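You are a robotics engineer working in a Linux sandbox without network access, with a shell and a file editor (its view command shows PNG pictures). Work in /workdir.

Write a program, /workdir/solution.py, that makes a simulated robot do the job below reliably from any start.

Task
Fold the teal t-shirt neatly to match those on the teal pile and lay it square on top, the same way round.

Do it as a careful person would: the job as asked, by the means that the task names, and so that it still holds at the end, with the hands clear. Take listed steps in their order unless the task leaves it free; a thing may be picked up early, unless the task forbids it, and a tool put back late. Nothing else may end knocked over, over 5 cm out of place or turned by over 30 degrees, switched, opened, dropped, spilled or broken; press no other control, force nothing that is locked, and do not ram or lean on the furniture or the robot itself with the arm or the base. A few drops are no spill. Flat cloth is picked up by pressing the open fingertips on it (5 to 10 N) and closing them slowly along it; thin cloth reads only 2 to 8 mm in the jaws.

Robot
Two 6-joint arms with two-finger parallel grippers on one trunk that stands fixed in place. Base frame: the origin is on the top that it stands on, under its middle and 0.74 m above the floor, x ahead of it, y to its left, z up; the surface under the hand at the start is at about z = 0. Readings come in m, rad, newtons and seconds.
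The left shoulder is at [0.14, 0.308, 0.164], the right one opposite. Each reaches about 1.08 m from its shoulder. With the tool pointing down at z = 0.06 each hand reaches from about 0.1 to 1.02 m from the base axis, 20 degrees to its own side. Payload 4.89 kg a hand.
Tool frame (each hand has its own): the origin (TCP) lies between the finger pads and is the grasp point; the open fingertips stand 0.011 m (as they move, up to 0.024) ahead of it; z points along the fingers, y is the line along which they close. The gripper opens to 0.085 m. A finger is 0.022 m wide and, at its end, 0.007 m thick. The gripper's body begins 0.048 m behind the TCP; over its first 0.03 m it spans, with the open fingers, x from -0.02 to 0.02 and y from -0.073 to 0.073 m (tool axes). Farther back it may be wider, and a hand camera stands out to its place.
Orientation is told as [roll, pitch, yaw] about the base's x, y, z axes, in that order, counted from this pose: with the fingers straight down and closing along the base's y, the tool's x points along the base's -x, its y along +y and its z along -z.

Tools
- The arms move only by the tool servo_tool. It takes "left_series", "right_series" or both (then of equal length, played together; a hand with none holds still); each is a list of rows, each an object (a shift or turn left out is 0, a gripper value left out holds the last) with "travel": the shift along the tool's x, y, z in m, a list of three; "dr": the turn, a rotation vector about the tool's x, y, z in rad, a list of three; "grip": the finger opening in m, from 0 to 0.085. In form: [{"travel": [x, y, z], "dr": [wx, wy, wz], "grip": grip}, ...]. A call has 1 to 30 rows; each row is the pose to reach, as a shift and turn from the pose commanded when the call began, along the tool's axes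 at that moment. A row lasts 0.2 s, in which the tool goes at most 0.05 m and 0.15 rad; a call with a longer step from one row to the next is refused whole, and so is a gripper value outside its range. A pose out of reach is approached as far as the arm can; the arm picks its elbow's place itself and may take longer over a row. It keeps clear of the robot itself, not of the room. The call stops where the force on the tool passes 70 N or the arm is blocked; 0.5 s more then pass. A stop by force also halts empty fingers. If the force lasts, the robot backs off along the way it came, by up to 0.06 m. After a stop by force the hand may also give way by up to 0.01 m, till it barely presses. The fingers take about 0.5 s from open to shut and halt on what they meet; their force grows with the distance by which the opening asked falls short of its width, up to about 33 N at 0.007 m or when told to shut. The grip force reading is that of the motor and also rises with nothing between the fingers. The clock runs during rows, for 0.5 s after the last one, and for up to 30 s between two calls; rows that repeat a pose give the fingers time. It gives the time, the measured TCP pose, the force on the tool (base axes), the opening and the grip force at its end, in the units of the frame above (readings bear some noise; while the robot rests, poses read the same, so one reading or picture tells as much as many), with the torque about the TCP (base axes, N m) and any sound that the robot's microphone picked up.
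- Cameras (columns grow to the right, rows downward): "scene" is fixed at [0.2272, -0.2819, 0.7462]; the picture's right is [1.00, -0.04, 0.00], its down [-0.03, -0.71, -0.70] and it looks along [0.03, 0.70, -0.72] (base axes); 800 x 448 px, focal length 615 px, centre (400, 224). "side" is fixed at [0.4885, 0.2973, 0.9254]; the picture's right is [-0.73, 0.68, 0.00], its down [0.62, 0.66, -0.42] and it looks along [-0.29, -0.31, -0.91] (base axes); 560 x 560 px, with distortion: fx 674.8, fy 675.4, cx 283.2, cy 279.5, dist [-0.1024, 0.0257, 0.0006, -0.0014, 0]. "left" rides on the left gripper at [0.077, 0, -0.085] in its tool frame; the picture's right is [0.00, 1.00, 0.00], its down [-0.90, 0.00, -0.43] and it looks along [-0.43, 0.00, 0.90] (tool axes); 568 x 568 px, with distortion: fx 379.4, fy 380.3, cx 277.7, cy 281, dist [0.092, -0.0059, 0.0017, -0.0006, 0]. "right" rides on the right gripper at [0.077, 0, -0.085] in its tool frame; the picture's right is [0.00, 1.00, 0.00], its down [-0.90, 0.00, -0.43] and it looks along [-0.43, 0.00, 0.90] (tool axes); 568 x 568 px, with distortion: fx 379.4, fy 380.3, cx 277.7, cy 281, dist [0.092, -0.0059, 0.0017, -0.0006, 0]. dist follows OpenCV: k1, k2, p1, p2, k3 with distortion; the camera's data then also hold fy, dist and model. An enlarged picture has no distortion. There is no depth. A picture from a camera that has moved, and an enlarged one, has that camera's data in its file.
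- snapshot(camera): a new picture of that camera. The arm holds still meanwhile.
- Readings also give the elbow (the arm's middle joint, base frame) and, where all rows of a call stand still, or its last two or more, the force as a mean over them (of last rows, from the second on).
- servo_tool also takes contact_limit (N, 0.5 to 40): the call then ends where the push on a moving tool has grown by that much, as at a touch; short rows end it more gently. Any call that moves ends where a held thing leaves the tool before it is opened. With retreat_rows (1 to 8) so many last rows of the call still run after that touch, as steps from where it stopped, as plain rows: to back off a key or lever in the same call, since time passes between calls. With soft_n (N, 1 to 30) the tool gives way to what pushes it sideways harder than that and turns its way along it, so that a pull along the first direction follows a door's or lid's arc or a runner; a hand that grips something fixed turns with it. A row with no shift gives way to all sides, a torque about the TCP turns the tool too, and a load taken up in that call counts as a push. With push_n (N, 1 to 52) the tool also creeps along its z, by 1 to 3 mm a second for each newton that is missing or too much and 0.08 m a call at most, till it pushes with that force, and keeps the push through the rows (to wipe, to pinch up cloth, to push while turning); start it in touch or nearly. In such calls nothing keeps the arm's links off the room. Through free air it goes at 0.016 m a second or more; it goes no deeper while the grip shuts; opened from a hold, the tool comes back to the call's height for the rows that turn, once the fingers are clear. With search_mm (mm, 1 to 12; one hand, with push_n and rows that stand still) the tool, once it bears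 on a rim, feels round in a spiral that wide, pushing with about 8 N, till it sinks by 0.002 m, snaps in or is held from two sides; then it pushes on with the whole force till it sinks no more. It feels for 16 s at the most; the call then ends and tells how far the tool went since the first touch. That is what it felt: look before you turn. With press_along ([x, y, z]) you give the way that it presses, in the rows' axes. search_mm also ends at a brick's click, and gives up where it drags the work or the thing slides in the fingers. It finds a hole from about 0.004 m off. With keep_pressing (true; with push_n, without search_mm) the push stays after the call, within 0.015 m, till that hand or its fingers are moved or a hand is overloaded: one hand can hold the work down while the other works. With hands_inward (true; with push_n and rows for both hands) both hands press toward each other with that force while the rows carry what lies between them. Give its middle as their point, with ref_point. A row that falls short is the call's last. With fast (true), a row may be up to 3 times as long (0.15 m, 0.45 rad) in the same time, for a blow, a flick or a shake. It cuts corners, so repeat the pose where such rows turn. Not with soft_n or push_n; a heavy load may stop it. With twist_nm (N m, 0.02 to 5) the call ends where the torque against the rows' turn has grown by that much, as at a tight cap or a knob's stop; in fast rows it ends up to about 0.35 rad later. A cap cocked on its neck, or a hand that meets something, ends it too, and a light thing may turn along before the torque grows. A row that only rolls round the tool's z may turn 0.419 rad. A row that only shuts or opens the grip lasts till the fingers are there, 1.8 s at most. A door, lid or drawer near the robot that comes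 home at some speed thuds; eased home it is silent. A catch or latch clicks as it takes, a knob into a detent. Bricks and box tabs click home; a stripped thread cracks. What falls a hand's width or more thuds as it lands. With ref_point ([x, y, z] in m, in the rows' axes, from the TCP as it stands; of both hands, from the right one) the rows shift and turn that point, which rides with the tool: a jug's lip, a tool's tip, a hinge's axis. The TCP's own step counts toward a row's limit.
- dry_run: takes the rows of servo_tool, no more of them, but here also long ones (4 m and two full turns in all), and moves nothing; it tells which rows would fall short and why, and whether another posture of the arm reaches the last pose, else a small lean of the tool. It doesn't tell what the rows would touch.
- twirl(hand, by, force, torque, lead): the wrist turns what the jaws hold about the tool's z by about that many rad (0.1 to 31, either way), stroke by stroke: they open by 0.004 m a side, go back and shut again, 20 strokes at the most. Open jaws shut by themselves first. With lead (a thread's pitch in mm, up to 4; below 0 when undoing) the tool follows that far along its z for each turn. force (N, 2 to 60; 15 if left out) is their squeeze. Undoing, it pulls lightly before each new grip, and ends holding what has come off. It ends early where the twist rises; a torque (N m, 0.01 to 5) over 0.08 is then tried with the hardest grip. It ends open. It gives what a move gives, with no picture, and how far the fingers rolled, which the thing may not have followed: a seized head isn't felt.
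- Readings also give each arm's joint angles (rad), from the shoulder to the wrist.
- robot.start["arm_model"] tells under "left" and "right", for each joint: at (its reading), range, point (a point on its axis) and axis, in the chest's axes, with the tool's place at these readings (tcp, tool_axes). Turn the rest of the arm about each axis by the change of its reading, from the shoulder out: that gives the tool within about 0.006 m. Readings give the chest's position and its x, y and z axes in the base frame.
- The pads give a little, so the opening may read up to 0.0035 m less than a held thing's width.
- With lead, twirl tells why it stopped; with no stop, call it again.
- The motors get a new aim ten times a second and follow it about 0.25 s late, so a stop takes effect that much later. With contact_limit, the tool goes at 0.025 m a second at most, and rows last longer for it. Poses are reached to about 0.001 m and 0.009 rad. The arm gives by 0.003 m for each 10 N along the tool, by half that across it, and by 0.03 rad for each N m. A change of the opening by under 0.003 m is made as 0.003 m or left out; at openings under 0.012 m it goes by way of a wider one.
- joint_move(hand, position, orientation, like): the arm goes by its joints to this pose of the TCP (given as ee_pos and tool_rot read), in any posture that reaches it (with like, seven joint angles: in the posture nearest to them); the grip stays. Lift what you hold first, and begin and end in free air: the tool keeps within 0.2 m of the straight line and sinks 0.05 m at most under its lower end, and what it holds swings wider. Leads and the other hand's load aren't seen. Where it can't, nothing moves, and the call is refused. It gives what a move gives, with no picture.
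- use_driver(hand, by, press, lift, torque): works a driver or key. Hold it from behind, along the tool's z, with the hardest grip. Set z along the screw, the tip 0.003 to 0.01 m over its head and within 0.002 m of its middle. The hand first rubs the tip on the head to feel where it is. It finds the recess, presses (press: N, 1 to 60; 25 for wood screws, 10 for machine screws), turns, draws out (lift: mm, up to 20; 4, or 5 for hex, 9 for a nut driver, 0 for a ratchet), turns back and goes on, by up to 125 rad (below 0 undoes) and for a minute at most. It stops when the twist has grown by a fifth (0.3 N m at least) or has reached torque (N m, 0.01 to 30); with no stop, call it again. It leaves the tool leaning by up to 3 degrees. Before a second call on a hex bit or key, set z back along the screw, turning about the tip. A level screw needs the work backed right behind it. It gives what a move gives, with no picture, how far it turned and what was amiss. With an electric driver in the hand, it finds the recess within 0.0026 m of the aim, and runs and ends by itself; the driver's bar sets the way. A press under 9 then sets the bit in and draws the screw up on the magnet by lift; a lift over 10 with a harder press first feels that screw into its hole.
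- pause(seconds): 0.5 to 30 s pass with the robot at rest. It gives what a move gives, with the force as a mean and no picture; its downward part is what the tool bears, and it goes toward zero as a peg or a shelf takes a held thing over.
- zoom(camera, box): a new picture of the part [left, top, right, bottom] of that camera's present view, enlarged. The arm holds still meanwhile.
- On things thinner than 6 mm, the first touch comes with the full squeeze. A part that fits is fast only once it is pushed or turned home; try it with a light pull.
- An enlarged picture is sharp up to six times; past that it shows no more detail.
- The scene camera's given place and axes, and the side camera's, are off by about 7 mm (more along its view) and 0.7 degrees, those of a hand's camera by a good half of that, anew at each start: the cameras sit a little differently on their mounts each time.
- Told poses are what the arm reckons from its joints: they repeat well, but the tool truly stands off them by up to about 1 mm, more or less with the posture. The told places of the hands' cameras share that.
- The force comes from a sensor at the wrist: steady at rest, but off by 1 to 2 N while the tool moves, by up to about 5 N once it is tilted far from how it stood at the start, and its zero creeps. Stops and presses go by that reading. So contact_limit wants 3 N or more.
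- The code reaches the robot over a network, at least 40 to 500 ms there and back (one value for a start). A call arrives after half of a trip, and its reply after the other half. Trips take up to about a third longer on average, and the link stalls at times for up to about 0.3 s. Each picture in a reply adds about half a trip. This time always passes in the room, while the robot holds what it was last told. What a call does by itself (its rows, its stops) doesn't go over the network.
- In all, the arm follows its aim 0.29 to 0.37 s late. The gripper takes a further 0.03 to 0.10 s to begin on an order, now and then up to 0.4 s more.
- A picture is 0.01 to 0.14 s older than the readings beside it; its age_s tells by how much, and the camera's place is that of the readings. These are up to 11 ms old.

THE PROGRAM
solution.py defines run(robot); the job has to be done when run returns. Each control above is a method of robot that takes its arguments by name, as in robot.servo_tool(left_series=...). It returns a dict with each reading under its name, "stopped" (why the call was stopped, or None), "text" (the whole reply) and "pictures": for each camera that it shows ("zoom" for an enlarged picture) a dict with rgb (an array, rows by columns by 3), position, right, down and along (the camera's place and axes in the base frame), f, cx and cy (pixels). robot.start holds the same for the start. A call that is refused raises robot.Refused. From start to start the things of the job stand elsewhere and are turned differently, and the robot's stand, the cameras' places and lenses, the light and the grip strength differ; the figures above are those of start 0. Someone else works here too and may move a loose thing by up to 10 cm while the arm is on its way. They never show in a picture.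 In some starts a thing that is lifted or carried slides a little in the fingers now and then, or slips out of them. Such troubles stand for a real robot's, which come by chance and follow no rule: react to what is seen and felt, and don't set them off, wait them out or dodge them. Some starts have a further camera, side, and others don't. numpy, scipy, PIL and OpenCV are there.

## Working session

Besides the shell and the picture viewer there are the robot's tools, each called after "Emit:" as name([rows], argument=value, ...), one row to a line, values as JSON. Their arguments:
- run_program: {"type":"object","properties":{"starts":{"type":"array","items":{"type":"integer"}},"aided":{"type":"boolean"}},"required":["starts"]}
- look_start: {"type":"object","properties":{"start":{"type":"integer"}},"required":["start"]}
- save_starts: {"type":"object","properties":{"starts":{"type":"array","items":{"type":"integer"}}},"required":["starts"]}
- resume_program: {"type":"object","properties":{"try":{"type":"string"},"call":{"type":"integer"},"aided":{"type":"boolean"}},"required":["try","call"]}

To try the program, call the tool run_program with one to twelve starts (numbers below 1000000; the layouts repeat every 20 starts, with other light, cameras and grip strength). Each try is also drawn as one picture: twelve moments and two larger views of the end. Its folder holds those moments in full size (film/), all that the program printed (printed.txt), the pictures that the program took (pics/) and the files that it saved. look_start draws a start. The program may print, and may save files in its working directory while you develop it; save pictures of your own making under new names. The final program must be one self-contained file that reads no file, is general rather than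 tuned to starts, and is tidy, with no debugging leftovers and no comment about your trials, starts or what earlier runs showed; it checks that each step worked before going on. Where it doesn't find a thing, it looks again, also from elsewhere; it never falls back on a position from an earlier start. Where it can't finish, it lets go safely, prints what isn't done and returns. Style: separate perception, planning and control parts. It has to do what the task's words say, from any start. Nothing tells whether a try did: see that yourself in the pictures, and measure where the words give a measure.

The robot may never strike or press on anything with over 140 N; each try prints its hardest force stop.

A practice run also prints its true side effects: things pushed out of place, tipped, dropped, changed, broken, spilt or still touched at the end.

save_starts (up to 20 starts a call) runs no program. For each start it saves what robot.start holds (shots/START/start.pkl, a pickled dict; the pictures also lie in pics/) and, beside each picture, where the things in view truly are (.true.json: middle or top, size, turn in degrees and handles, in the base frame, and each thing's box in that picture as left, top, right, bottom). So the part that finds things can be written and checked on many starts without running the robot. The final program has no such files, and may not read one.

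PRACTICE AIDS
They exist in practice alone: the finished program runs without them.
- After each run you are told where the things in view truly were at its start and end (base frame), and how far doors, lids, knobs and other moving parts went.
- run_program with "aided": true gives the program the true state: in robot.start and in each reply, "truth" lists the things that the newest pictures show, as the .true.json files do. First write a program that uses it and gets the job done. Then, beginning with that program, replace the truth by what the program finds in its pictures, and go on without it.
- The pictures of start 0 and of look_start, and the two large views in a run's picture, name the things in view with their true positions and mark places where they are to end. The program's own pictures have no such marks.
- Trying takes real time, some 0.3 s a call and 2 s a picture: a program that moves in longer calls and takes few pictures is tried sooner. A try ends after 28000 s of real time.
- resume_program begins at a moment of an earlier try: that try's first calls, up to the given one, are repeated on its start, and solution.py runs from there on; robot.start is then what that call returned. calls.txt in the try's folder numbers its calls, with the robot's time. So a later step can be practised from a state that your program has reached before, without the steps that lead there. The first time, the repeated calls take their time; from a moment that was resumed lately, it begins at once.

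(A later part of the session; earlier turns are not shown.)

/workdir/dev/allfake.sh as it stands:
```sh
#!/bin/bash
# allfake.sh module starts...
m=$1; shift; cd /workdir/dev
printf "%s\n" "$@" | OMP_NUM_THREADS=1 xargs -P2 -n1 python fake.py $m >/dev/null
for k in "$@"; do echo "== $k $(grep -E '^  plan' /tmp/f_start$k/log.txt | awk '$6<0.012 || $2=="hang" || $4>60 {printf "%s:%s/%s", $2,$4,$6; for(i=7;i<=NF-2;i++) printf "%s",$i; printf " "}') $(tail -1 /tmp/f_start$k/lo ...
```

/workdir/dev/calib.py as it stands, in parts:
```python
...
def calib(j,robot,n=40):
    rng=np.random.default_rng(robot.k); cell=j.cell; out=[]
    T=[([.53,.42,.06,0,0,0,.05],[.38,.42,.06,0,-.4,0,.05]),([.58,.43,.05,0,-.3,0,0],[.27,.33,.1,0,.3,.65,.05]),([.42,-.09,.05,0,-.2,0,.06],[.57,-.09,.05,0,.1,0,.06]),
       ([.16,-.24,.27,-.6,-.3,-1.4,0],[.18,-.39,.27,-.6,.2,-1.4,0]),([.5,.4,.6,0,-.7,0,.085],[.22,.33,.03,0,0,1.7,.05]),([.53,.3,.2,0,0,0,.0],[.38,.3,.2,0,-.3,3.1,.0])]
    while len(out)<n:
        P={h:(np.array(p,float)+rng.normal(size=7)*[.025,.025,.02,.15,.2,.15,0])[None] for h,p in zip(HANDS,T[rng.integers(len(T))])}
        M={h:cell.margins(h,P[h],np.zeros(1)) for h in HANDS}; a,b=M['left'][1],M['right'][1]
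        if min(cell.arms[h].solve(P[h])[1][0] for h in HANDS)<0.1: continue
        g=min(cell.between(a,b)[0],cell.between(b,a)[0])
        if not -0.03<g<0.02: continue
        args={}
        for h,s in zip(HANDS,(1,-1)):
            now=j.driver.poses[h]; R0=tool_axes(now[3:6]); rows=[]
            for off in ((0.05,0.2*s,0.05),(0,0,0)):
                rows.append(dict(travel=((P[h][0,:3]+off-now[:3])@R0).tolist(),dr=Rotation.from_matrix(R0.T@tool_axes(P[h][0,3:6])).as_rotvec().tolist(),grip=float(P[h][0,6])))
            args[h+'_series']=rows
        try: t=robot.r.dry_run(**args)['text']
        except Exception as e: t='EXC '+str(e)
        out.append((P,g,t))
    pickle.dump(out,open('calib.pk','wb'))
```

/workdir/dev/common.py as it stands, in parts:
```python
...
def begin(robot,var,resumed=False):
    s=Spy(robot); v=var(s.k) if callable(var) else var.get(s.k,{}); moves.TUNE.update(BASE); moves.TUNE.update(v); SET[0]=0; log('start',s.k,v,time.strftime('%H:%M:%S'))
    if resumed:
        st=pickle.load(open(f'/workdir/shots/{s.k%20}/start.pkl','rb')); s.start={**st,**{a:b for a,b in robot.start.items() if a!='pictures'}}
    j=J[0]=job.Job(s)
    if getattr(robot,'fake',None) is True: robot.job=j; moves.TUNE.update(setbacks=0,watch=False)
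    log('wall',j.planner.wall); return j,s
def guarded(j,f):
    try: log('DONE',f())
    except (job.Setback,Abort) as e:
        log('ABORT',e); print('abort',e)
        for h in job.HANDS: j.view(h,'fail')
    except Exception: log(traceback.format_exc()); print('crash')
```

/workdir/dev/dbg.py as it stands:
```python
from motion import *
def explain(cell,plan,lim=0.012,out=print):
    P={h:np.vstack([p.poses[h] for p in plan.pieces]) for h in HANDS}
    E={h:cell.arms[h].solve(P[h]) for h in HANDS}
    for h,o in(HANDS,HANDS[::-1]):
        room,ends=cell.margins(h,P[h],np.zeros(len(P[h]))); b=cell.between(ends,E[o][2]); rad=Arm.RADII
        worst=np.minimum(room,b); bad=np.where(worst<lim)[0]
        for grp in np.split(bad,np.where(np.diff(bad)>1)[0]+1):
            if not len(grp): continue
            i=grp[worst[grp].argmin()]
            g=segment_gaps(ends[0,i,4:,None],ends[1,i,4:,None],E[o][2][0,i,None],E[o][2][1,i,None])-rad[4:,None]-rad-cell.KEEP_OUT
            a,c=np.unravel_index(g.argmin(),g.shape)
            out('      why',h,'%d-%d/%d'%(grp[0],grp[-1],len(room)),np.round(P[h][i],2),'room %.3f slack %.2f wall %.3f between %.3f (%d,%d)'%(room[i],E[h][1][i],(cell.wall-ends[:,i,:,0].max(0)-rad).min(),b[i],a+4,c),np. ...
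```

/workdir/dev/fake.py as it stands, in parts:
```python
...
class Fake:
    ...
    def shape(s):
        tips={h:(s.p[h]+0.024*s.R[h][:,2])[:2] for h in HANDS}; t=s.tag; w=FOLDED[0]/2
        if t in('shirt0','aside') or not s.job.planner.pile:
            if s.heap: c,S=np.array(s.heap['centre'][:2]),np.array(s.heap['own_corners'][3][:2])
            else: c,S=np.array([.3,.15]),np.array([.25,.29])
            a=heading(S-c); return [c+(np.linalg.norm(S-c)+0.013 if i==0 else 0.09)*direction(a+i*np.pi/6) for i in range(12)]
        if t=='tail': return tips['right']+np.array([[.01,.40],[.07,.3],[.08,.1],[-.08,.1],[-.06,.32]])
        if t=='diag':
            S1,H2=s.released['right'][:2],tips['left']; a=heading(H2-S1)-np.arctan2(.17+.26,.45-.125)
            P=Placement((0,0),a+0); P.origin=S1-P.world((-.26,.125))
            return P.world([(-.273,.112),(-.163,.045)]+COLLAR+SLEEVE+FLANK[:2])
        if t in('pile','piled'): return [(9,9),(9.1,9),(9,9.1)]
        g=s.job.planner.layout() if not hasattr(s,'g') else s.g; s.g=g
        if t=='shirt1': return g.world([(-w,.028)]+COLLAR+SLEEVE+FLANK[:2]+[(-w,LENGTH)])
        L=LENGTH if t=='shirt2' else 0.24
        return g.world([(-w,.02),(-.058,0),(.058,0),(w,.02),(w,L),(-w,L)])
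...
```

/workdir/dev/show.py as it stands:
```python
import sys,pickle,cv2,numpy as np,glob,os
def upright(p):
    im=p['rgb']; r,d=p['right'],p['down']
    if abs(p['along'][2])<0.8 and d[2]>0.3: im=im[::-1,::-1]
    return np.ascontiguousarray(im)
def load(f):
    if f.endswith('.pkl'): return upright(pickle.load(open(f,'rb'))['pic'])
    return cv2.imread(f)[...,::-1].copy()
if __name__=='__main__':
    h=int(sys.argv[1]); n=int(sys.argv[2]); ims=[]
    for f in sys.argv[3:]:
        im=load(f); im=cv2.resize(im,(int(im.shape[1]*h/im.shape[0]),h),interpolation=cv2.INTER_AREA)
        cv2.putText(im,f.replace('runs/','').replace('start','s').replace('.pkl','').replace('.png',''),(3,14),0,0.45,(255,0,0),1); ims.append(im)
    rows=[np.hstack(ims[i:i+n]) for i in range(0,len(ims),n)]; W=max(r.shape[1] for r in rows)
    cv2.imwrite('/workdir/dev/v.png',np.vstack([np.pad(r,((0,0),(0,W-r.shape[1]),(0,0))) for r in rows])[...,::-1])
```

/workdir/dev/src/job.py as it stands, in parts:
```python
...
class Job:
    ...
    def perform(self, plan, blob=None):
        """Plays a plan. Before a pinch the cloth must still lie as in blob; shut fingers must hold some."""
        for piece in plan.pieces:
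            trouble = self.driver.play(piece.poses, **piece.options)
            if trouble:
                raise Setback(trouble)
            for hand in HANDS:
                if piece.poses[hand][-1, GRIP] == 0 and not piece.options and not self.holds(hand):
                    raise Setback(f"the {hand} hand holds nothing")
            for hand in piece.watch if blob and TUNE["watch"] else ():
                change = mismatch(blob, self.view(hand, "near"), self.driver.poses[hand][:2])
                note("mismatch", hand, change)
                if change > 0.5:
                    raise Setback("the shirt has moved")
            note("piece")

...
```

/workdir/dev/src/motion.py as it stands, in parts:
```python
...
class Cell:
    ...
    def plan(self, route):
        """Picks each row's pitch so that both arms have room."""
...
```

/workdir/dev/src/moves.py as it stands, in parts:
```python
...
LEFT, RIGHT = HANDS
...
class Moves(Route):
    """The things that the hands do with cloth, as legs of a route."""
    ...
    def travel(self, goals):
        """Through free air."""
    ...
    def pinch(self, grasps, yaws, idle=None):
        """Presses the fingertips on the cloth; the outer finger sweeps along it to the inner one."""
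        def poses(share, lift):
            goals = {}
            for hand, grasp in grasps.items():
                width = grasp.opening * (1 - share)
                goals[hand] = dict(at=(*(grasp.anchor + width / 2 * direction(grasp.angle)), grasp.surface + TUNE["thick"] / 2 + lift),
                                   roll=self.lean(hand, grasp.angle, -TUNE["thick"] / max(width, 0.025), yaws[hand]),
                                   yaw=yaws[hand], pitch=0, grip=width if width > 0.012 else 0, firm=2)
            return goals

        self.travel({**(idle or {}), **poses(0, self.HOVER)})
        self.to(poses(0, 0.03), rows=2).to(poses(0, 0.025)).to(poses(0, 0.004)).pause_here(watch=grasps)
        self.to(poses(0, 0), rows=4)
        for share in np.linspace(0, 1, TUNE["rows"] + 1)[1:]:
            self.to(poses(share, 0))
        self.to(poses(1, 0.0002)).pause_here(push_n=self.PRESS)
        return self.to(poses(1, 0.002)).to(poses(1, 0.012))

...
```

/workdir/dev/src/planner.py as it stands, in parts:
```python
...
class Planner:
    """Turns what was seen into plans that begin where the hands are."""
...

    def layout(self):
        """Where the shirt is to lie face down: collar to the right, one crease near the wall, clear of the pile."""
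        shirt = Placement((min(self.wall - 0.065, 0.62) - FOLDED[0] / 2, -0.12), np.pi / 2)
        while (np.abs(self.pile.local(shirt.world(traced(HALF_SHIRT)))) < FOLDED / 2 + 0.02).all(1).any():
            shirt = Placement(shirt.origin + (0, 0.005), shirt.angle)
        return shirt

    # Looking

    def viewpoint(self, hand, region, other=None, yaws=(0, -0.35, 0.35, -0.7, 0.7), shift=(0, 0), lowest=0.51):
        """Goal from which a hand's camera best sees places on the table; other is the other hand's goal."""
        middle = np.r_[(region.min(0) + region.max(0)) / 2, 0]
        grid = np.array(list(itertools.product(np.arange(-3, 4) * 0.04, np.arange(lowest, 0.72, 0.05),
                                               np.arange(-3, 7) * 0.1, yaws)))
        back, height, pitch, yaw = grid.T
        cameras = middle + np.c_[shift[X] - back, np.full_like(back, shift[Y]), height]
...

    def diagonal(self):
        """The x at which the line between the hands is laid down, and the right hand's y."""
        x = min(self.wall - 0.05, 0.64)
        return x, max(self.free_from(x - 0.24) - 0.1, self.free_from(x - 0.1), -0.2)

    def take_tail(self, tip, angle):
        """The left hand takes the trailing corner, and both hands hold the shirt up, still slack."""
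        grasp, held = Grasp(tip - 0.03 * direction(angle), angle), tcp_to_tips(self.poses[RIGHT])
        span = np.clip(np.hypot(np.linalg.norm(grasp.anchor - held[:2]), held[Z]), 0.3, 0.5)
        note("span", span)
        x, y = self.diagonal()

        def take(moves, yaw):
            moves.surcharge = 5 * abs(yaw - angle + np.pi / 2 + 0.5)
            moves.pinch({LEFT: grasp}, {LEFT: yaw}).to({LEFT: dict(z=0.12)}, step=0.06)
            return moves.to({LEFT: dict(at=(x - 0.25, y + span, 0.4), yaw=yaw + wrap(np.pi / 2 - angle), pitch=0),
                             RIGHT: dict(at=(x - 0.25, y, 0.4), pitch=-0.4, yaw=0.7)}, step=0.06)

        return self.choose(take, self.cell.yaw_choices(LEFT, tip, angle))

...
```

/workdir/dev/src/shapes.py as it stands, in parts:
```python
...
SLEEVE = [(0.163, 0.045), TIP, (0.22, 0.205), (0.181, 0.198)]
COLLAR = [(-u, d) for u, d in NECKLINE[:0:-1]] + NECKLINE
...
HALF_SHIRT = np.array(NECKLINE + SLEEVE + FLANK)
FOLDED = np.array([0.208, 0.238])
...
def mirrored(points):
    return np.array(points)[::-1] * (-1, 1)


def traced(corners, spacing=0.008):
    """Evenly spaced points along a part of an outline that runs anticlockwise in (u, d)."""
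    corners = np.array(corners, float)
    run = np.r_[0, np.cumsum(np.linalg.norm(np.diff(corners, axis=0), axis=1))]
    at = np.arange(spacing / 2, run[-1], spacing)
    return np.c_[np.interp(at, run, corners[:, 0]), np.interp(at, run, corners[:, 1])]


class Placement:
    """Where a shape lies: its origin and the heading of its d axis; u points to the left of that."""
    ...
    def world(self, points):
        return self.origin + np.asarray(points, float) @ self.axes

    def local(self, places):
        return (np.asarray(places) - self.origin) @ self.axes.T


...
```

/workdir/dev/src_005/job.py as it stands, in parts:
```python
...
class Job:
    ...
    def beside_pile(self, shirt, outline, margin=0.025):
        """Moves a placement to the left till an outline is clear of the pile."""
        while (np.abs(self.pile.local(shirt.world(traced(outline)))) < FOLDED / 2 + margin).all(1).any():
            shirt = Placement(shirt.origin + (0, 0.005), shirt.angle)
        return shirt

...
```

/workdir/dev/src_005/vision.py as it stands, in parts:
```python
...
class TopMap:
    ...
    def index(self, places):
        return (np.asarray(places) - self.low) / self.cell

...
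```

```bash
cd /workdir/dev; cat > expv.py <<'E'
"""verbose planning: explains every candidate of the builders named in $B"""
from common import *
import itertools
orig=planner.Planner.choose
def choose(self,build,*choices,**k):
    if build.__qualname__.split('.')[1] in os.environ.get('B','').split(','):
        R=[(self.cell.plan(build(Moves(self.cell,self.poses,k.get('first')),*c)),c) for c in itertools.product(*choices)]
        for p,c in sorted(R,key=lambda r:r[0].cost)[:int(os.environ.get('N',4))]:
            print('cand',c,'cost %.0f margin %.3f'%(p.cost,p.margin)); explain(self.cell,p,float(os.environ.get('LIM',0.012)),lambda *w:print(*w))
    return orig(self,build,*choices,**k)
planner.Planner.choose=choose
def run(robot):
    j,s=begin(robot,{})
    guarded(j,j.work)
E
B=lay_and_fold_side N=6 python fake.py expv 10 | cut -c1-200
```

```text
cand (0, 0.04, 0) cost 342 margin -0.012
      why left 3-15/68 [ 0.58  0.47  0.04 -0.4  -0.2   0.    0.  ] room 0.004 slack 0.65 wall 0.004 between 0.053 (6,7) [-0.56  0.31  2.13  2.39  1.13 -0.61]
      why right 3-16/68 [ 0.27  0.32  0.13 -0.04  0.5   0.65  0.05] room 0.025 slack 0.17 wall 0.148 between -0.012 (10,2) [1.07 1.11 0.35 0.99 1.41 0.37]
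cand (0, 0.02, 0) cost 346 margin -0.012
      why left 3-15/67 [ 0.58  0.47  0.04 -0.4  -0.2   0.    0.  ] room 0.004 slack 0.65 wall 0.004 between 0.053 (6,7) [-0.56  0.31  2.13  2.39  1.13 -0.61]
      why right 3-16/67 [ 0.27  0.32  0.13 -0.04  0.5   0.65  0.05] room 0.025 slack 0.17 wall 0.148 between -0.012 (10,2) [1.07 1.11 0.35 0.99 1.41 0.37]
cand (0, 0.0, 0) cost 351 margin -0.012
      why left 3-15/67 [ 0.58  0.47  0.04 -0.4  -0.2   0.    0.  ] room 0.004 slack 0.65 wall 0.004 between 0.053 (6,7) [-0.56  0.31  2.13  2.39  1.13 -0.61]
      why right 3-16/67 [ 0.27  0.32  0.13 -0.04  0.5   0.65  0.05] room 0.025 slack 0.17 wall 0.148 between -0.012 (10,2) [1.07 1.11 0.35 0.99 1.41 0.37]
cand (0.5, 0.04, 0) cost 1350 margin -0.039
      why left 2-6/68 [ 0.57  0.47  0.04 -0.4  -1.1   0.    0.  ] room -0.019 slack 0.24 wall 0.054 between 0.142 (6,9) [-0.84  0.76  2.55  3.87  0.52 -0.75]
      why left 10-15/68 [ 0.58  0.47  0.04 -0.4  -0.2   0.    0.  ] room 0.004 slack 0.65 wall 0.004 between 0.275 (10,9) [-0.56  0.31  2.13  2.39  1.13 -0.61]
      why right 3-22/68 [ 0.25  0.29  0.13 -0.04 -1.    1.15  0.05] room 0.035 slack 0.75 wall 0.325 between -0.039 (8,1) [ 1.13  0.64  1.94  3.57  1.6  -0.01]
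cand (0.5, 0.02, 0) cost 1355 margin -0.039
      why left 2-6/67 [ 0.57  0.47  0.04 -0.4  -1.1   0.    0.  ] room -0.019 slack 0.24 wall 0.054 between 0.142 (6,9) [-0.84  0.76  2.55  3.87  0.52 -0.75]
      why left 10-15/67 [ 0.58  0.47  0.04 -0.4  -0.2   0.    0.  ] room 0.004 slack 0.65 wall 0.004 between 0.275 (10,9) [-0.56  0.31  2.13  2.39  1.13 -0.61]
      why right 3-22/67 [ 0.25  0.29  0.13 -0.04 -1.    1.15  0.05] room 0.035 slack 0.75 wall 0.325 between -0.039 (8,1) [ 1.13  0.64  1.94  3.57  1.6  -0.01]
cand (0.5, 0.0, 0) cost 1360 margin -0.039
      why left 2-6/67 [ 0.57  0.47  0.04 -0.4  -1.1   0.    0.  ] room -0.019 slack 0.24 wall 0.054 between 0.142 (6,9) [-0.84  0.76  2.55  3.87  0.52 -0.75]
      why left 10-15/67 [ 0.58  0.47  0.04 -0.4  -0.2   0.    0.  ] room 0.004 slack 0.65 wall 0.004 between 0.275 (10,9) [-0.56  0.31  2.13  2.39  1.13 -0.61]
      why right 3-22/67 [ 0.25  0.29  0.13 -0.04 -1.    1.15  0.05] room 0.035 slack 0.75 wall 0.325 between -0.039 (8,1) [ 1.13  0.64  1.94  3.57  1.6  -0.01]
abort too many setbacks
```

```bash
cd /workdir; grep -h -E "# sleeve|^\[14 servo" runs/005_start{0,3,4,6,12,16,18}/log.txt | cut -c1-110; cd dev/src
python - <<'E'
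s=open('planner.py').read()
a=s.index("    def layout(self)"); b=s.index("    # Looking")
s=s[:a]+'''    def beside_pile(self, shirt, outline, margin):
        """Moves a placement to the left till an outline is clear of the pile."""
        while (np.abs(self.pile.local(shirt.world(traced(outline)))) < FOLDED / 2 + margin).all(1).any():
            shirt = Placement(shirt.origin + (0, 0.005), shirt.angle)
        return shirt

    def layout(self):
        """Where the shirt is to lie face down: its collar to the right and one crease near the wall."""
        return self.beside_pile(Placement((min(self.wall - 0.065, 0.62) - FOLDED[0] / 2, -0.12), np.pi / 2), HALF_SHIRT, 0.02)

    def diagonal(self):
        """Where the right hand is to lay its sleeve down when the shirt is doubled along a diagonal."""
        sleeve = np.array([min(self.wall - 0.05, 0.64), -0.2])
        shirt = Placement(sleeve + (-0.222, 0.114), 0.77)
        outline = np.vstack([mirrored(SLEEVE[:2]), COLLAR, SLEEVE])
        return sleeve + self.beside_pile(shirt, outline, 0.015).origin - shirt.origin

'''+s[b:]
a=s.index("    def diagonal(self):\n        \"\"\"The x"); b=s.index("    def take_tail")
s=s[:a]+s[b:]
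open('planner.py','w').write(s)
s=open('../fake.py').read()
s=s.replace("P=Placement((0,0),a+0); P.origin=S1-P.world((-.26,.125))","P=Placement(S1+(-0.222,0.114),0.77)")
open('../fake.py','w').write(s)
E
cd ..;  B=lay_and_fold_side,fold_hem,fold_near_side,lay_on_pile N=2 python fake.py expv 10 | cut -c1-200
```

```text
[14 servo] 149s n29 sim 7.3 t=41.9 l [0.621,0.359,0.046] [-0.0,-0.4,0.0] F[0.7,1.4,-0.5] o0.0028 r [0.504,0.03
  # sleeve [0.408, -0.086] 0.767 0.888 1
[14 servo] 156s n29 sim 7.8 t=38.2 l [0.569,0.372,0.046] [-0.0,-0.4,-0.0] F[-1.4,0.7,-0.9] o0.0028 r [0.452,0.
  # sleeve [0.355, -0.065] 0.771 0.886 1
[14 servo] 161s n28 sim 6.8 t=37.0 l [0.636,0.35,0.044] [-0.0,-0.1,0.0] F[0.4,0.0,0.7] o0.0029 r [0.527,0.002,
  # sleeve [0.414, -0.087] 0.785 0.826 1
[14 servo] 151s n28 sim 7.1 t=41.3 l [0.637,0.417,0.045] [-0.0,-0.1,0.0] F[0.4,-0.2,-0.2] o0.0025 r [0.527,0.0
  # sleeve [0.43, -0.024] 0.813 0.824 1
[14 servo] 171s n28 sim 6.8 t=36.7 l [0.575,0.351,0.046] [-0.0,-0.4,0.0] F[0.3,0.6,1.3] o0.0028 r [0.458,0.036
  # sleeve [0.369, -0.095] 0.771 0.895 1
[14 servo] 164s n29 sim 7.1 t=36.0 l [0.568,0.378,0.046] [-0.0,-0.4,-0.0] F[0.5,0.9,0.1] o0.0024 r [0.452,0.04
  # sleeve [0.355, -0.06] 0.79 0.827 1
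[14 servo] 168s n28 sim 6.9 t=40.5 l [0.636,0.36,0.044] [-0.0,-0.1,0.0] F[0.4,-0.4,-0.2] o0.0032 r [0.527,-0.0
  # sleeve [0.431, -0.095] 0.789 0.842 1
cand (0, 0.04, 0) cost 30 margin 0.019
cand (0, 0.02, 0) cost 35 margin 0.019
cand (0.25, 0, 0) cost 35 margin 0.021
cand (0.25, 0, 1) cost 35 margin 0.021
cand (0.8, 0.45, -1, 0, 0) cost 115 margin 0.012
cand (0.8, 0.2, -1, 0, 0) cost 121 margin 0.012
cand (np.float64(0.0), (0.4, 0.45), 1, 1) cost 393 margin -0.032
      why left 1-11/61 [0.42 0.01 0.2  0.02 0.   0.   0.08] room 0.112 slack 0.75 wall 0.138 between -0.027 (7,10) [0.61 0.17 1.77 1.93 1.59 0.61]
      why right 1-11/61 [ 0.48 -0.05  0.2   0.02  0.2  -0.    0.08] room 0.063 slack 0.74 wall 0.063 between -0.027 (10,7) [0.44 0.25 1.64 1.72 1.47 0.44]
cand (np.float64(0.0), (0.4, 0.15), 1, 1) cost 401 margin -0.032
      why left 1-11/61 [0.42 0.01 0.2  0.02 0.   0.   0.08] room 0.112 slack 0.75 wall 0.138 between -0.027 (7,10) [0.61 0.17 1.77 1.93 1.59 0.61]
      why right 1-11/61 [ 0.48 -0.05  0.2   0.02  0.2  -0.    0.08] room 0.063 slack 0.74 wall 0.063 between -0.027 (10,7) [0.44 0.25 1.64 1.72 1.47 0.44]
```

```bash
cd /workdir/dev/src
python - <<'E'
s=open('moves.py').read()
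s=s.replace('''        self.travel({**(idle or {}), **poses(0, self.HOVER)})
''','''        above = poses(0, self.HOVER)
        if len(grasps) == 2 and np.linalg.norm(grasps[LEFT].anchor - grasps[RIGHT].anchor) < 0.2:
            self.travel({h: {**above[h], "at": np.add(above[h]["at"], (0, side * 0.06, 0.04))} for h, side in zip(HANDS, (1, -1))})
        self.travel({**(idle or {}), **above})
''')
open('moves.py','w').write(s)
E
cd ..; time WHY=3 ./allfake.sh exp6 $(seq 0 19)
```

```text
== 0 hang:32/0.023[0.28,1.917] lay:108/0.011[0.0,(0.4,0.45),1,1]  DONE True
== 1 hang:26/0.026[0.28,1.393] lay:119/0.012[0.0,(0.7,0.45),1,1]  DONE True
== 2 hang:28/0.034[0.28,1.52] lay:83/0.011[0.0,(0.4,0.45),1,1]  DONE True
== 3 hang:48/0.015[0.28,1.153] fold:71/0.014[0.4,0.45,-1,0,0] lay:106/0.012[0.0,(0.4,0.45),1,1]  DONE True
== 4 hang:26/0.036[0.28,1.084] lay:82/0.011[0.0,(0.4,0.45),1,1]  DONE True
== 5 hang:28/0.027[0.28,1.313] fold:75/0.014[0.4,0.45,-1,0,0] lay:186/0.011[0.03,(0.7,0.45),1,1]  DONE True
== 6 hang:30/0.025[0.28,2.0] lay:76/0.011[0.0,(0.4,0.45),1,1]  DONE True
== 7 hang:28/0.036[0.28,1.296] lay:84/0.013[0.0,(0.4,0.45),1,0]  DONE True
== 8 hang:38/0.025[0.28,2.023] lay:112/0.007[0.0,(0.4,0.45),1,1]  DONE True
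== 9 hang:27/0.025[0.28,1.418] lay:99/0.005[0.0,(0.4,0.45),1,1]  DONE True
== 10 hang:31/0.023[0.28,1.744] fold:116/0.012[0.8,0.45,-1,0,0] lay:104/0.012[0.0,(0.4,0.45),1,1]  DONE True
== 11 hang:30/0.026[0.28,2.07] lay:110/0.012[0.0,(0.4,0.45),1,1]  DONE True
== 12 hang:26/0.023[0.28,1.119] fold:81/0.016[0.4,0.45,-1,0,0] lay:111/0.011[0.0,(0.4,0.15),1,1]  DONE True
== 13 hang:28/0.027[0.28,1.723] lay:110/0.010[0.0,(0.4,0.45),1,1]  DONE True
== 14 hang:27/0.033[0.28,1.65] lay:79/0.008[0.0,(0.4,0.45),1,1]  DONE True
== 15 hang:26/0.036[0.28,1.893] lay:82/0.005[0.0,(0.4,0.45),1,1]  DONE True
== 16 hang:29/0.021[0.28,1.218] fold:79/0.013[0.4,0.45,-1,0,0] lay:134/0.008[0.0,(0.7,0.45),1,1]  DONE True
== 17 hang:29/0.021[0.28,1.338] lay:87/0.011[0.0,(0.4,0.45),1,1]  DONE True
== 18 hang:25/0.026[0.28,1.52] lay:70/0.011[0.0,(0.4,0.45),1,1]  DONE True
== 19 hang:26/0.036[0.28,1.153] lay:63/0.011[0.0,(0.4,0.45),1,1]  DONE True
real	2m0.809s
user	3m44.731s
sys	0m5.299s
```

```bash
cd /workdir/dev; sed -i 's/cell=j.cell/cell=j.planner.cell/' calib.py
cat > exp6.py <<'E'
from common import *
VAR={0:{},1:dict(drift=0.05,hem_spread=0.006),2:dict(drift=0.09,low=0.024),3:dict(spread=0.02,hem_short=0.05),5:dict(tilt=0.05,spread=0.01),8:dict(tilt=0.05,spread=0.01,drift=0.05,hem_spread=0.006),
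 9:dict(tilt=-0.04,spread=-0.01,extra=0.015,late=0.03),10:dict(extra=0.015),11:dict(spread=0.035,corner_in=0.045,hem_short=0.05),13:dict(drift=0.05,spread=0.02,extra=0.015,apart=0.006),15:dict(tilt=0.09,spread=0.012,brush=0.045),17:dict(drift=-0.05,extra=0.03,late=-0.015)}
def run(robot):
    j,s=begin(robot,VAR)
    guarded(j,j.work)
    if getattr(robot,'fake',None) is not True:
        from calib import calib
        calib(j,s,30)
E
WHY=3 ./allfake.sh exp6 2 8 15 17; cd ..; cat > solution.py <<'E'
import sys
sys.path.insert(0,'/workdir/dev')
from exp6 import run
E
```

```text
== 2 hang:28/0.034[0.28,1.52] lay:83/0.011[0.0,(0.4,0.45),1,1]  DONE True
== 8 hang:38/0.025[0.28,2.023] lay:112/0.007[0.0,(0.4,0.45),1,1]  DONE True
== 15 hang:26/0.036[0.28,1.893] lay:82/0.005[0.0,(0.4,0.45),1,1]  DONE True
== 17 hang:29/0.021[0.28,1.338] lay:58/0.011[-0.015,(0.4,0.45),1,1]  DONE True
```

Emit:
run_program(starts=[0,1,2,3,5,8,9,10,11,13,15,17], aided=true)

```text
start 0: the program ran to its end; ended at 223 s after 108 calls; force stops 0; side effects: club tee is still touched; picture: runs/008_start0/film.png
truly, at the start (base frame, m): teal t-shirt middle [0.268, 0.213, 0.026], its own corners (two of the hem, then the upper outer ends) [[0.223, 0.173, 0.006], [0.233, 0.226, 0.002], [0.288, 0.184, 0.001], [0.22, 0.351, 0.007]], the middle of its top edge [0.294, 0.262, 0.002], 20% lying open; folded teal t-shirt middle [0.231, -0.193, 0.031], turned -65.0 degrees; folded teal t-shirt middle [0.244, -0.195, 0.01], turned -68.0 degrees
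truly, at the end (base frame, m): teal t-shirt middle [0.476, -0.036, 0.116], its own corners (two of the hem, then the upper outer ends) [[0.467, -0.151, 0.005], [0.466, 0.132, 0.002], [0.507, 0.116, 0.015], [0.437, -0.102, 0.359]], the middle of its top edge [0.408, -0.078, 0.138], 21% lying open; folded teal t-shirt middle [0.231, -0.193, 0.031], turned -65.0 degrees; folded teal t-shirt middle [0.244, -0.195, 0.01], turned -68.0 degrees
Starting this step over: the hands do not hold opposite corners
Starting this step over: the hands do not hold opposite corners
abort out of time

start 1: the program ran to its end; ended at 219 s after 115 calls; force stops 0; side effects: club tee is still touched; picture: runs/008_start1/film.png
truly, at the start (base frame, m): teal t-shirt middle [0.298, 0.238, 0.026], its own corners (two of the hem, then the upper outer ends) [[0.24, 0.224, 0.006], [0.273, 0.266, 0.002], [0.302, 0.204, 0.001], [0.317, 0.383, 0.007]], the middle of its top edge [0.343, 0.27, 0.002], 21% lying open; folded teal t-shirt middle [0.285, -0.275, 0.031], turned -70.0 degrees
truly, at the end (base frame, m): teal t-shirt middle [0.549, 0.094, 0.021], its own corners (two of the hem, then the upper outer ends) [[0.537, 0.164, 0.002], [0.618, 0.349, 0.086], [0.357, 0.175, 0.083], [0.599, -0.163, 0.016]], the middle of its top edge [0.438, -0.05, 0.002], 55% lying open
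Starting this step over: the sleeve is in the wrong hand
abort out of time

start 2: the program ran to its end; ended at 106 s after 73 calls; force stops 0; side effects: club tee is still touched; picture: runs/008_start2/film.png
truly, at the start (base frame, m): teal t-shirt middle [0.361, 0.224, 0.026], its own corners (two of the hem, then the upper outer ends) [[0.306, 0.203, 0.006], [0.334, 0.249, 0.002], [0.37, 0.19, 0.001], [0.365, 0.37, 0.007]], the middle of its top edge [0.403, 0.261, 0.002], 20% lying open; folded teal t-shirt middle [0.359, -0.25, 0.031], turned -118.0 degrees; folded teal t-shirt middle [0.364, -0.257, 0.01], turned -121.0 degrees
truly, at the end (base frame, m): teal t-shirt middle [0.416, -0.173, 0.189], its own corners (two of the hem, then the upper outer ends) [[0.465, -0.156, 0.175], [0.346, -0.154, 0.043], [0.418, -0.118, 0.001], [0.468, -0.18, 0.39]], the middle of its top edge [0.462, -0.18, 0.127], 10% lying open; folded teal t-shirt middle [0.359, -0.25, 0.031], turned -118.0 degrees; folded teal t-shirt middle [0.364, -0.257, 0.01], turned -121.0 degrees
Starting this step over: no corner trails on the table
Starting this step over: no corner trails on the table
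abort too many setbacks

start 3: the program ran to its end; ended at 217 s after 116 calls; force stops 0; side effects: club tee is still touched; picture: runs/008_start3/film.png
truly, at the start (base frame, m): teal t-shirt middle [0.242, 0.289, 0.026], its own corners (two of the hem, then the upper outer ends) [[0.183, 0.288, 0.006], [0.225, 0.322, 0.002], [0.239, 0.254, 0.001], [0.295, 0.425, 0.007]], the middle of its top edge [0.294, 0.31, 0.002], 21% lying open
truly, at the end (base frame, m): teal t-shirt middle [0.333, 0.025, 0.335], its own corners (two of the hem, then the upper outer ends) [[0.338, 0.322, 0.398], [0.377, 0.123, 0.158], [0.311, -0.122, 0.404], [0.297, 0.066, 0.163]], the middle of its top edge [0.322, -0.157, 0.341], 22% lying open; folded teal t-shirt middle [0.276, -0.252, 0.031], turned -80.0 degrees; folded teal t-shirt middle [0.29, -0.25, 0.01], turned -82.0 degrees
Starting this step over: the hands do not hold opposite corners
abort out of time

start 5: the program ran to its end; ended at 206 s after 109 calls; force stops 0; side effects: club tee is still touched; picture: runs/008_start5/film.png
truly, at the start (base frame, m): teal t-shirt middle [0.272, 0.06, 0.026], its own corners (two of the hem, then the upper outer ends) [[0.214, 0.048, 0.006], [0.248, 0.089, 0.002], [0.276, 0.026, 0.001], [0.298, 0.204, 0.007]], the middle of its top edge [0.319, 0.091, 0.002], 20% lying open
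truly, at the end (base frame, m): teal t-shirt middle [0.386, -0.115, 0.224], its own corners (two of the hem, then the upper outer ends) [[0.44, -0.095, 0.379], [0.42, -0.058, 0.092], [0.413, -0.144, 0.227], [0.416, -0.135, 0.212]], the middle of its top edge [0.426, -0.111, 0.332], 10% lying open
Starting this step over: left hand fell short
Starting this step over: no corner trails on the table
abort too many setbacks

start 8: the program ran to its end; ended at 180 s after 107 calls; force stops 0; side effects: club tee is still touched; picture: runs/008_start8/film.png
truly, at the start (base frame, m): teal t-shirt middle [0.292, 0.252, 0.026], its own corners (two of the hem, then the upper outer ends) [[0.25, 0.211, 0.006], [0.257, 0.264, 0.002], [0.314, 0.225, 0.001], [0.238, 0.388, 0.007]], the middle of its top edge [0.316, 0.303, 0.002], 21% lying open
truly, at the end (base frame, m): teal t-shirt middle [0.395, 0.063, 0.333], its own corners (two of the hem, then the upper outer ends) [[0.399, -0.124, 0.208], [0.377, -0.199, 0.388], [0.431, 0.055, 0.183], [0.364, 0.263, 0.207]], the middle of its top edge [0.415, 0.267, 0.365], 18% lying open; folded teal t-shirt middle [0.222, -0.179, 0.031], turned -100.0 degrees; folded teal t-shirt middle [0.23, -0.195, 0.01], turned -102.0 degrees
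Starting this step over: the shirt has moved
Starting this step over: the sleeve is in the wrong hand
abort too many setbacks

start 9: the program ran to its end; ended at 84 s after 69 calls; force stops 0; side effects: club tee is still touched; picture: runs/008_start9/film.png
truly, at the start (base frame, m): teal t-shirt middle [0.271, 0.184, 0.026], its own corners (two of the hem, then the upper outer ends) [[0.213, 0.169, 0.006], [0.245, 0.212, 0.002], [0.276, 0.15, 0.001], [0.289, 0.329, 0.007]], the middle of its top edge [0.315, 0.217, 0.002], 20% lying open
truly, at the end (base frame, m): teal t-shirt middle [0.417, -0.108, 0.256], its own corners (two of the hem, then the upper outer ends) [[0.471, -0.106, 0.179], [0.361, -0.068, 0.136], [0.357, -0.096, 0.052], [0.491, -0.111, 0.361]], the middle of its top edge [0.445, -0.121, 0.16], 9% lying open; folded teal t-shirt middle [0.318, -0.351, 0.031], turned -117.0 degrees
Starting this step over: no corner trails on the table
Starting this step over: no corner trails on the table
abort too many setbacks

start 10: the program ran to its end; ended at 205 s after 113 calls; force stops 0; side effects: club tee is still touched; picture: runs/008_start10/film.png
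truly, at the start (base frame, m): teal t-shirt middle [0.27, 0.218, 0.026], its own corners (two of the hem, then the upper outer ends) [[0.218, 0.188, 0.006], [0.238, 0.238, 0.002], [0.284, 0.186, 0.001], [0.249, 0.362, 0.007]], the middle of its top edge [0.304, 0.261, 0.002], 20% lying open
truly, at the end (base frame, m): teal t-shirt middle [0.331, 0.086, 0.33], its own corners (two of the hem, then the upper outer ends) [[0.362, -0.075, 0.16], [0.356, -0.155, 0.428], [0.281, 0.09, 0.23], [0.364, 0.268, 0.194]], the middle of its top edge [0.324, 0.319, 0.386], 21% lying open; folded teal t-shirt middle [0.216, -0.146, 0.031], turned -84.0 degrees; folded teal t-shirt middle [0.23, -0.149, 0.01], turned -87.0 degrees
Starting this step over: the hands do not hold opposite corners
Starting this step over: the hands do not hold opposite corners
abort too many setbacks

start 11: the program ran to its end; ended at 134 s after 85 calls; force stops 0; side effects: none; picture: runs/008_start11/film.png
truly, at the start (base frame, m): teal t-shirt middle [0.302, 0.189, 0.026], its own corners (two of the hem, then the upper outer ends) [[0.26, 0.145, 0.006], [0.266, 0.199, 0.002], [0.324, 0.162, 0.001], [0.241, 0.322, 0.007]], the middle of its top edge [0.323, 0.24, 0.002], 21% lying open; folded teal t-shirt middle [0.292, -0.238, 0.031], turned -99.0 degrees
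truly, at the end (base frame, m): teal t-shirt middle [0.275, -0.251, 0.065], its own corners (two of the hem, then the upper outer ends) [[0.399, -0.198, 0.051], [0.397, -0.31, 0.057], [0.26, -0.237, 0.104], [0.296, -0.256, 0.06]], the middle of its top edge [0.302, -0.31, 0.086], 25% lying open; folded teal t-shirt middle [0.292, -0.238, 0.031], turned -99.0 degrees; folded teal t-shirt middle [0.3, -0.254, 0.01], turned -102.0 degrees

start 13: the program ran to its end; ended at 117 s after 85 calls; force stops 0; side effects: none; picture: runs/008_start13/film.png
truly, at the start (base frame, m): teal t-shirt middle [0.238, 0.17, 0.026], its own corners (two of the hem, then the upper outer ends) [[0.186, 0.141, 0.006], [0.208, 0.19, 0.002], [0.252, 0.137, 0.001], [0.223, 0.315, 0.007]], the middle of its top edge [0.275, 0.212, 0.002], 20% lying open; folded teal t-shirt middle [0.281, -0.236, 0.031], turned -66.0 degrees; folded teal t-shirt middle [0.294, -0.238, 0.01], turned -69.0 degrees
truly, at the end (base frame, m): teal t-shirt middle [0.279, -0.229, 0.057], its own corners (two of the hem, then the upper outer ends) [[0.368, -0.147, 0.062], [0.402, -0.242, 0.053], [0.296, -0.195, 0.052], [0.284, -0.272, 0.059]], the middle of its top edge [0.375, -0.171, 0.054], 25% lying open; folded teal t-shirt middle [0.281, -0.236, 0.031], turned -66.0 degrees; folded teal t-shirt middle [0.294, -0.238, 0.01], turned -69.0 degrees

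start 15: the program ran to its end; ended at 215 s after 122 calls; force stops 0; side effects: club tee is still touched; picture: runs/008_start15/film.png
truly, at the start (base frame, m): teal t-shirt middle [0.361, 0.245, 0.026], its own corners (two of the hem, then the upper outer ends) [[0.312, 0.211, 0.006], [0.328, 0.263, 0.002], [0.378, 0.214, 0.001], [0.33, 0.388, 0.007]], the middle of its top edge [0.393, 0.291, 0.002], 20% lying open
truly, at the end (base frame, m): teal t-shirt middle [0.477, 0.14, 0.008], its own corners (two of the hem, then the upper outer ends) [[0.417, 0.251, 0.002], [0.561, 0.336, 0.023], [0.461, -0.002, 0.011], [0.251, 0.102, 0.001]], the middle of its top edge [0.448, -0.045, 0.002], 58% lying open
Starting this step over: the hands do not hold opposite corners
abort out of time

start 17: the program ran to its end; ended at 214 s after 109 calls; force stops 0; side effects: club tee is still touched; picture: runs/008_start17/film.png
truly, at the start (base frame, m): teal t-shirt middle [0.294, 0.248, 0.026], its own corners (two of the hem, then the upper outer ends) [[0.236, 0.235, 0.006], [0.27, 0.277, 0.002], [0.298, 0.214, 0.001], [0.318, 0.392, 0.007]], the middle of its top edge [0.34, 0.279, 0.002], 21% lying open; folded teal t-shirt middle [0.22, -0.141, 0.031], turned -107.0 degrees; folded teal t-shirt middle [0.227, -0.152, 0.01], turned -109.0 degrees
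truly, at the end (base frame, m): teal t-shirt middle [0.388, 0.038, 0.312], its own corners (two of the hem, then the upper outer ends) [[0.385, 0.32, 0.404], [0.385, 0.075, 0.196], [0.409, -0.182, 0.428], [0.398, 0.166, 0.115]], the middle of its top edge [0.411, -0.094, 0.214], 16% lying open; folded teal t-shirt middle [0.22, -0.141, 0.031], turned -107.0 degrees; folded teal t-shirt middle [0.227, -0.152, 0.01], turned -109.0 degrees
Starting this step over: the hands do not hold opposite corners
Starting this step over: the hands do not hold opposite corners
abort too many setbacks
```

```bash
cd /workdir; for k in 0 1 2 3 5 8 9 10 11 13 15 17; do echo "== $k: $(grep -E '^  # (tail|taut|SETBACK|sleeve|mismatch|box)|!! ' runs/008_start$k/log.txt | grep -v 'force on the tool changed' | sed -E 's/^ +# //; s/tail \[[^]]*\] [-0-9.]+ /T/; s/mismatch /m/; s/box ([0-3]).*/B\1/; s/sleeve \[[^]]*\] [-0-9.]+/S/; s/, /,/g; s/SETBACK/!!/' | cut -c1-48 | head -22 | tr '\n' '|')"; done
```

```text
== 0: B0|mright 0.049|T[0.952,0.064,0.022,0.037]|taut 0.563|S 0.96 1|mright 0.0|B1|mright 0.0|T[0.95,0.079,0.011,0.048]|taut 0.515|!! the hands do not hold opposite corners|B0|mright 0.0|T[0.879,0.064,0.006,0.033]|T[0.863,0.033,0.031,0.171]|T[0.715,0.041,0.011,0.254]|taut 0.499|!! the hands do not hold opposite corners|B0|mright 0.0|T[0.723,0.027,0.016,0.036]|T[0.779,0.03,0.041,0.077]|
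== 1: B0|mright 0.027|T[0.958,0.065,0.025,0.035]|taut 0.572|S 0.97 1|mright 0.0|B1|mleft 0.0|mright 0.0|B1|mright 0.0|T[0.895,0.042,0.047,0.193]|T[0.726,0.037,0.016,0.155]|T[0.741,0.087,0.021,0.12]|taut 0.535|S 0.868 -1|!! the sleeve is in the wrong hand|B0|mright 0.0|T[0.942,0.001,0.072,0.04]|T[0.926,0.005,0.064,0.035]|T[0.948,0.01,0.062,0.14]|
== 2: B0|mright 0.001|!! no corner trails on the table|B0|mright 0.036|!! no corner trails on the table|B0|mright 0.047|T[0.914,0.019,0.02,0.811]|T[0.932,0.01,0.015,0.125]|!! no corner trails on the table|
== 3: B0|mright 0.057|T[0.945,0.066,0.019,0.034]|taut 0.545|S 0.974 1|mright 0.0|B1|mright 0.001|T[0.947,0.067,0.004,0.045]|taut 0.473|!! the hands do not hold opposite corners|B0|mright 0.0|T[0.705,0.049,0.108,0.118]|T[0.871,0.023,0.017,0.126]|T[0.899,0.036,0.017,0.095]|taut 0.522|S 0.934 1|mright 0.0|B1|mright 0.0|T[0.945,0.058,0.005,0.035]|
== 5: B0|mright 0.031|T[0.925,0.067,0.017,0.034]|taut 0.543|S 0.968 1|mright 0.0|B1|mleft 0.0|mright 0.0|B2|mleft 0.0|mright 0.0|B3|mleft 0.0|mright 0.0|     !! left hand out of reach,approached as far|!! left hand fell short|B0|mright 0.0|!! no corner trails on the table|B0|mright 0.0|
== 8: B0|mright 0.681|!! the shirt has moved|B0|mright 0.426|T[0.953,0.065,0.024,0.042]|taut 0.563|S 0.955 1|mright 0.0|B1|mright 0.0|T[0.936,0.027,0.032,0.056]|T[0.953,0.013,0.037,0.044]|T[0.494,-0.005,0.009,0.05]|taut 0.521|S 0.792 -1|!! the sleeve is in the wrong hand|B0|mright 0.0|T[0.953,0.042,-0.005,0.109]|T[0.863,0.068,-0.006,0.079]|T[0.828,0.011,0.05,0.145]|
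== 9: B0|mright 0.017|!! no corner trails on the table|B0|mright 0.0|!! no corner trails on the table|B0|mright 0.018|!! no corner trails on the table|
== 10: B0|mright 0.041|T[0.954,0.066,0.02,0.035]|taut 0.557|S 0.968 1|mright 0.0|B1|mright 0.0|T[0.955,0.074,0.005,0.051]|taut 0.509|!! the hands do not hold opposite corners|B0|mright 0.0|T[0.947,0.01,0.06,0.067]|T[0.85,0.022,0.106,0.078]|T[0.771,0.032,0.016,0.092]|taut 0.501|!! the hands do not hold opposite corners|B0|mright 0.0|T[0.751,0.01,0.01,0.046]|T[0.861,0.006,0.013,0.04]|
== 11: B0|mright 0.061|T[0.942,0.075,0.027,0.044]|taut 0.531|S 0.946 1|mright 0.0|B1|mleft 0.0|mright 0.0|B2|mleft 0.0|mright 0.0|B3|mleft 0.0|mright 0.0|
== 13: B0|mright 0.052|T[0.952,0.064,0.016,0.034]|taut 0.533|S 0.975 1|mright 0.0|B1|mleft 0.0|mright 0.0|B2|mleft 0.0|mright 0.0|B3|mleft 0.0|mright 0.0|
== 15: B0|mright 0.048|T[0.938,0.068,0.024,0.038]|taut 0.564|S 0.973 1|mright 0.0|B1|mright 0.0|T[0.951,0.003,0.017,0.111]|T[0.925,0.031,0.007,0.088]|T[0.938,0.008,0.018,0.128]|taut 0.496|!! the hands do not hold opposite corners|B0|mright 0.003|T[0.956,0.006,0.062,0.049]|T[0.954,0.003,0.073,0.051]|T[0.949,0.0,0.061,0.055]|taut 0.55|S 0.92 1|mright 0.0|B1|
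== 17: B0|mright 0.026|T[0.956,0.055,0.018,0.034]|taut 0.528|S 0.96 1|mright 0.0|B1|mright 0.0|T[0.957,0.06,-0.0,0.051]|taut 0.482|!! the hands do not hold opposite corners|B0|mright 0.003|T[0.943,0.059,0.009,0.04]|taut 0.485|!! the hands do not hold opposite corners|B0|mright 0.0|T[0.874,-0.005,0.029,0.112]|T[0.929,0.006,-0.005,0.13]|T[0.942,0.008,0.005,0.116]|taut 0.518|
```

```bash
cd /workdir; python dev/show.py 300 6 $(for k in 0 1 2 3 5 8 9 10 11 13 15 17; do ls runs/008_start$k/*_tail.pkl | head -1; done); cut -c1-190 runs/008_start2/log.txt | head -30
```

```text
start 2 {'drift': 0.09, 'low': 0.024} 22:02:05
wall 0.738
[1 servo] 3s n6 sim 2.2 t=2.2 l [0.418,0.2,0.563] [0.0,0.2,0.0] F[-1.3,-0.3,0.2] o0.0852 r [0.383,-0.274,0.563] [0.0,0.2,0.0] F[0.1,-0.1,0.4] o0.0852
[2 snaps] 2s pile {centre: [0.361,0.224,0.026],top_z: 0.08,own_corners: [[0.306,0.203,0.006],[0.334,0.249,0.002],[0.37,0.19,0.001],[0.365,0.37,0.007]],lies_open: 0.2,neck: [0.403,0.261,0.002
  # pile [0.358, -0.252] -117.759 0.886
[3 snaps] 2s shirt0 {centre: [0.361,0.224,0.026],top_z: 0.08,own_corners: [[0.306,0.203,0.006],[0.334,0.249,0.002],[0.37,0.19,0.001],[0.365,0.37,0.007]],lies_open: 0.2,neck: [0.403,0.261,0.0
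  # box 0 [0.35, 0.23] 0.874 0.708 [0.211, 0.227] False
  # side -1 False [0.27, 0.402, 0.797, 0.52, 0.162]
[4 servo] 2s n4 sim 3.0 t=5.2 l [0.413,0.429,0.425] [0.0,-0.0,-0.7] F[0.1,-0.3,0.1] o0.0852 r [0.412,-0.272,0.413] [0.0,0.2,-0.3] F[0.8,-0.5,0.4] o0.0852
[5 snaps] 2s aside {centre: [0.361,0.224,0.026],top_z: 0.08,own_corners: [[0.306,0.203,0.006],[0.334,0.249,0.002],[0.37,0.19,0.001],[0.365,0.37,0.007]],lies_open: 0.2,neck: [0.403,0.261,0.00
  plan hang cost 27 margin 0.036 [0.28, 1.266] cpu 3.6
[6 servo] 19s n14 sim 6.2 t=11.4 l [0.496,0.47,0.563] [0.0,-0.4,0.0] F[0.3,-0.2,0.3] o0.0852 r [0.349,0.344,0.027] [-0.0,0.0,1.3] F[0.8,-0.3,2.6] o0.0501
[7 snaps] 5s near {centre: [0.362,0.226,0.025],top_z: 0.081,own_corners: [[0.306,0.204,0.006],[0.334,0.249,0.002],[0.37,0.19,0.001],[0.365,0.368,0.008]],lies_open: 0.2,neck: [0.403,0.261,0.0
  # mismatch right 0.001
[8 servo] 122s n11 sim 4.0 t=15.4 l [0.496,0.47,0.563] [0.0,-0.4,0.0] F[-0.3,-0.1,0.2] o0.0852 r [0.371,0.338,0.027] [-0.1,0.0,1.3] F[-0.9,0.6,8.6] o0.0072
[9 servo] 47s n2 sim 1.2 t=16.6 l [0.496,0.47,0.563] [0.0,-0.4,0.0] F[0.0,-0.3,0.3] o0.0852 r [0.373,0.336,0.033] [-0.1,-0.0,1.3] F[0.2,-0.1,0.6] o0.0072
[10 servo] 191s n25 sim 6.0 t=22.6 l [0.514,0.207,0.363] [0.0,0.2,-0.4] F[-0.5,-0.1,-0.2] o0.0852 r [0.447,-0.104,0.381] [-0.1,-0.6,0.4] F[-0.9,-0.1,-0.5] o0.0064
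[11 snaps] 8s tail {centre: [0.442,-0.109,0.2],top_z: 0.385,own_corners: [[0.394,-0.099,0.165],[0.388,-0.091,0.055],[0.467,-0.142,0.001],[0.472,-0.093,0.385]],lies_open: 0.1,neck: [0.451,-0.
  # SETBACK no corner trails on the table
  plan down cost 13 margin 0.090 [0.35] cpu 4.6
[12 servo] 125s n16 sim 5.2 t=27.8 l [0.495,0.47,0.564] [0.0,-0.5,-0.0] F[0.1,-0.5,0.2] o0.0852 r [0.451,0.064,0.335] [0.0,-0.4,0.4] F[-0.2,-0.8,-0.5] o0.0064
[13 servo] 127s n15 sim 3.8 t=31.6 l [0.495,0.47,0.564] [0.0,-0.5,-0.0] F[-0.1,-0.4,0.2] o0.0852 r [0.458,0.351,0.092] [-0.0,-0.1,0.3] F[0.5,-0.6,-0.1] o0.0404
[14 servo] 5s n9 sim 2.9 t=34.5 l [0.412,0.229,0.413] [0.0,0.2,0.0] F[-0.4,0.0,0.0] o0.0852 r [0.412,-0.273,0.408] [0.0,0.2,-0.3] F[0.5,0.1,0.7] o0.0852
[15 snaps] 3s pile {centre: [0.443,0.148,0.021],top_z: 0.069,own_corners: [[0.377,0.116,0.004],[0.374,0.071,0.002],[0.487,0.01,0.011],[0.464,0.32,0.006]],lies_open: 0.24,neck: [0.452,0.14,0.
  # pile [0.359, -0.25] -118.61 0.884
[16 snaps] 2s shirt0 {centre: [0.443,0.148,0.021],top_z: 0.069,own_corners: [[0.377,0.116,0.004],[0.374,0.071,0.002],[0.487,0.01,0.011],[0.464,0.32,0.006]],lies_open: 0.24,neck: [0.452,0.14,
  # box 0 [0.423, 0.144] 1.969 0.661 [0.206, 0.305] True
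  # side 1 False [0.336, 0.719, 0.743, 0.744, 0.022]
[17 servo] 4s n5 sim 3.1 t=37.6 l [0.458,0.355,0.444] [-0.0,-0.2,-0.7] F[-0.5,-0.2,0.7] o0.0852 r [0.415,-0.271,0.41] [0.0,0.2,-0.3] F[0.5,0.3,0.1] o0.0852
[18 snaps] 2s aside {centre: [0.443,0.148,0.021],top_z: 0.069,own_corners: [[0.377,0.116,0.004],[0.374,0.071,0.002],[0.487,0.01,0.011],[0.464,0.32,0.006]],lies_open: 0.24,neck: [0.452,0.14,0
```

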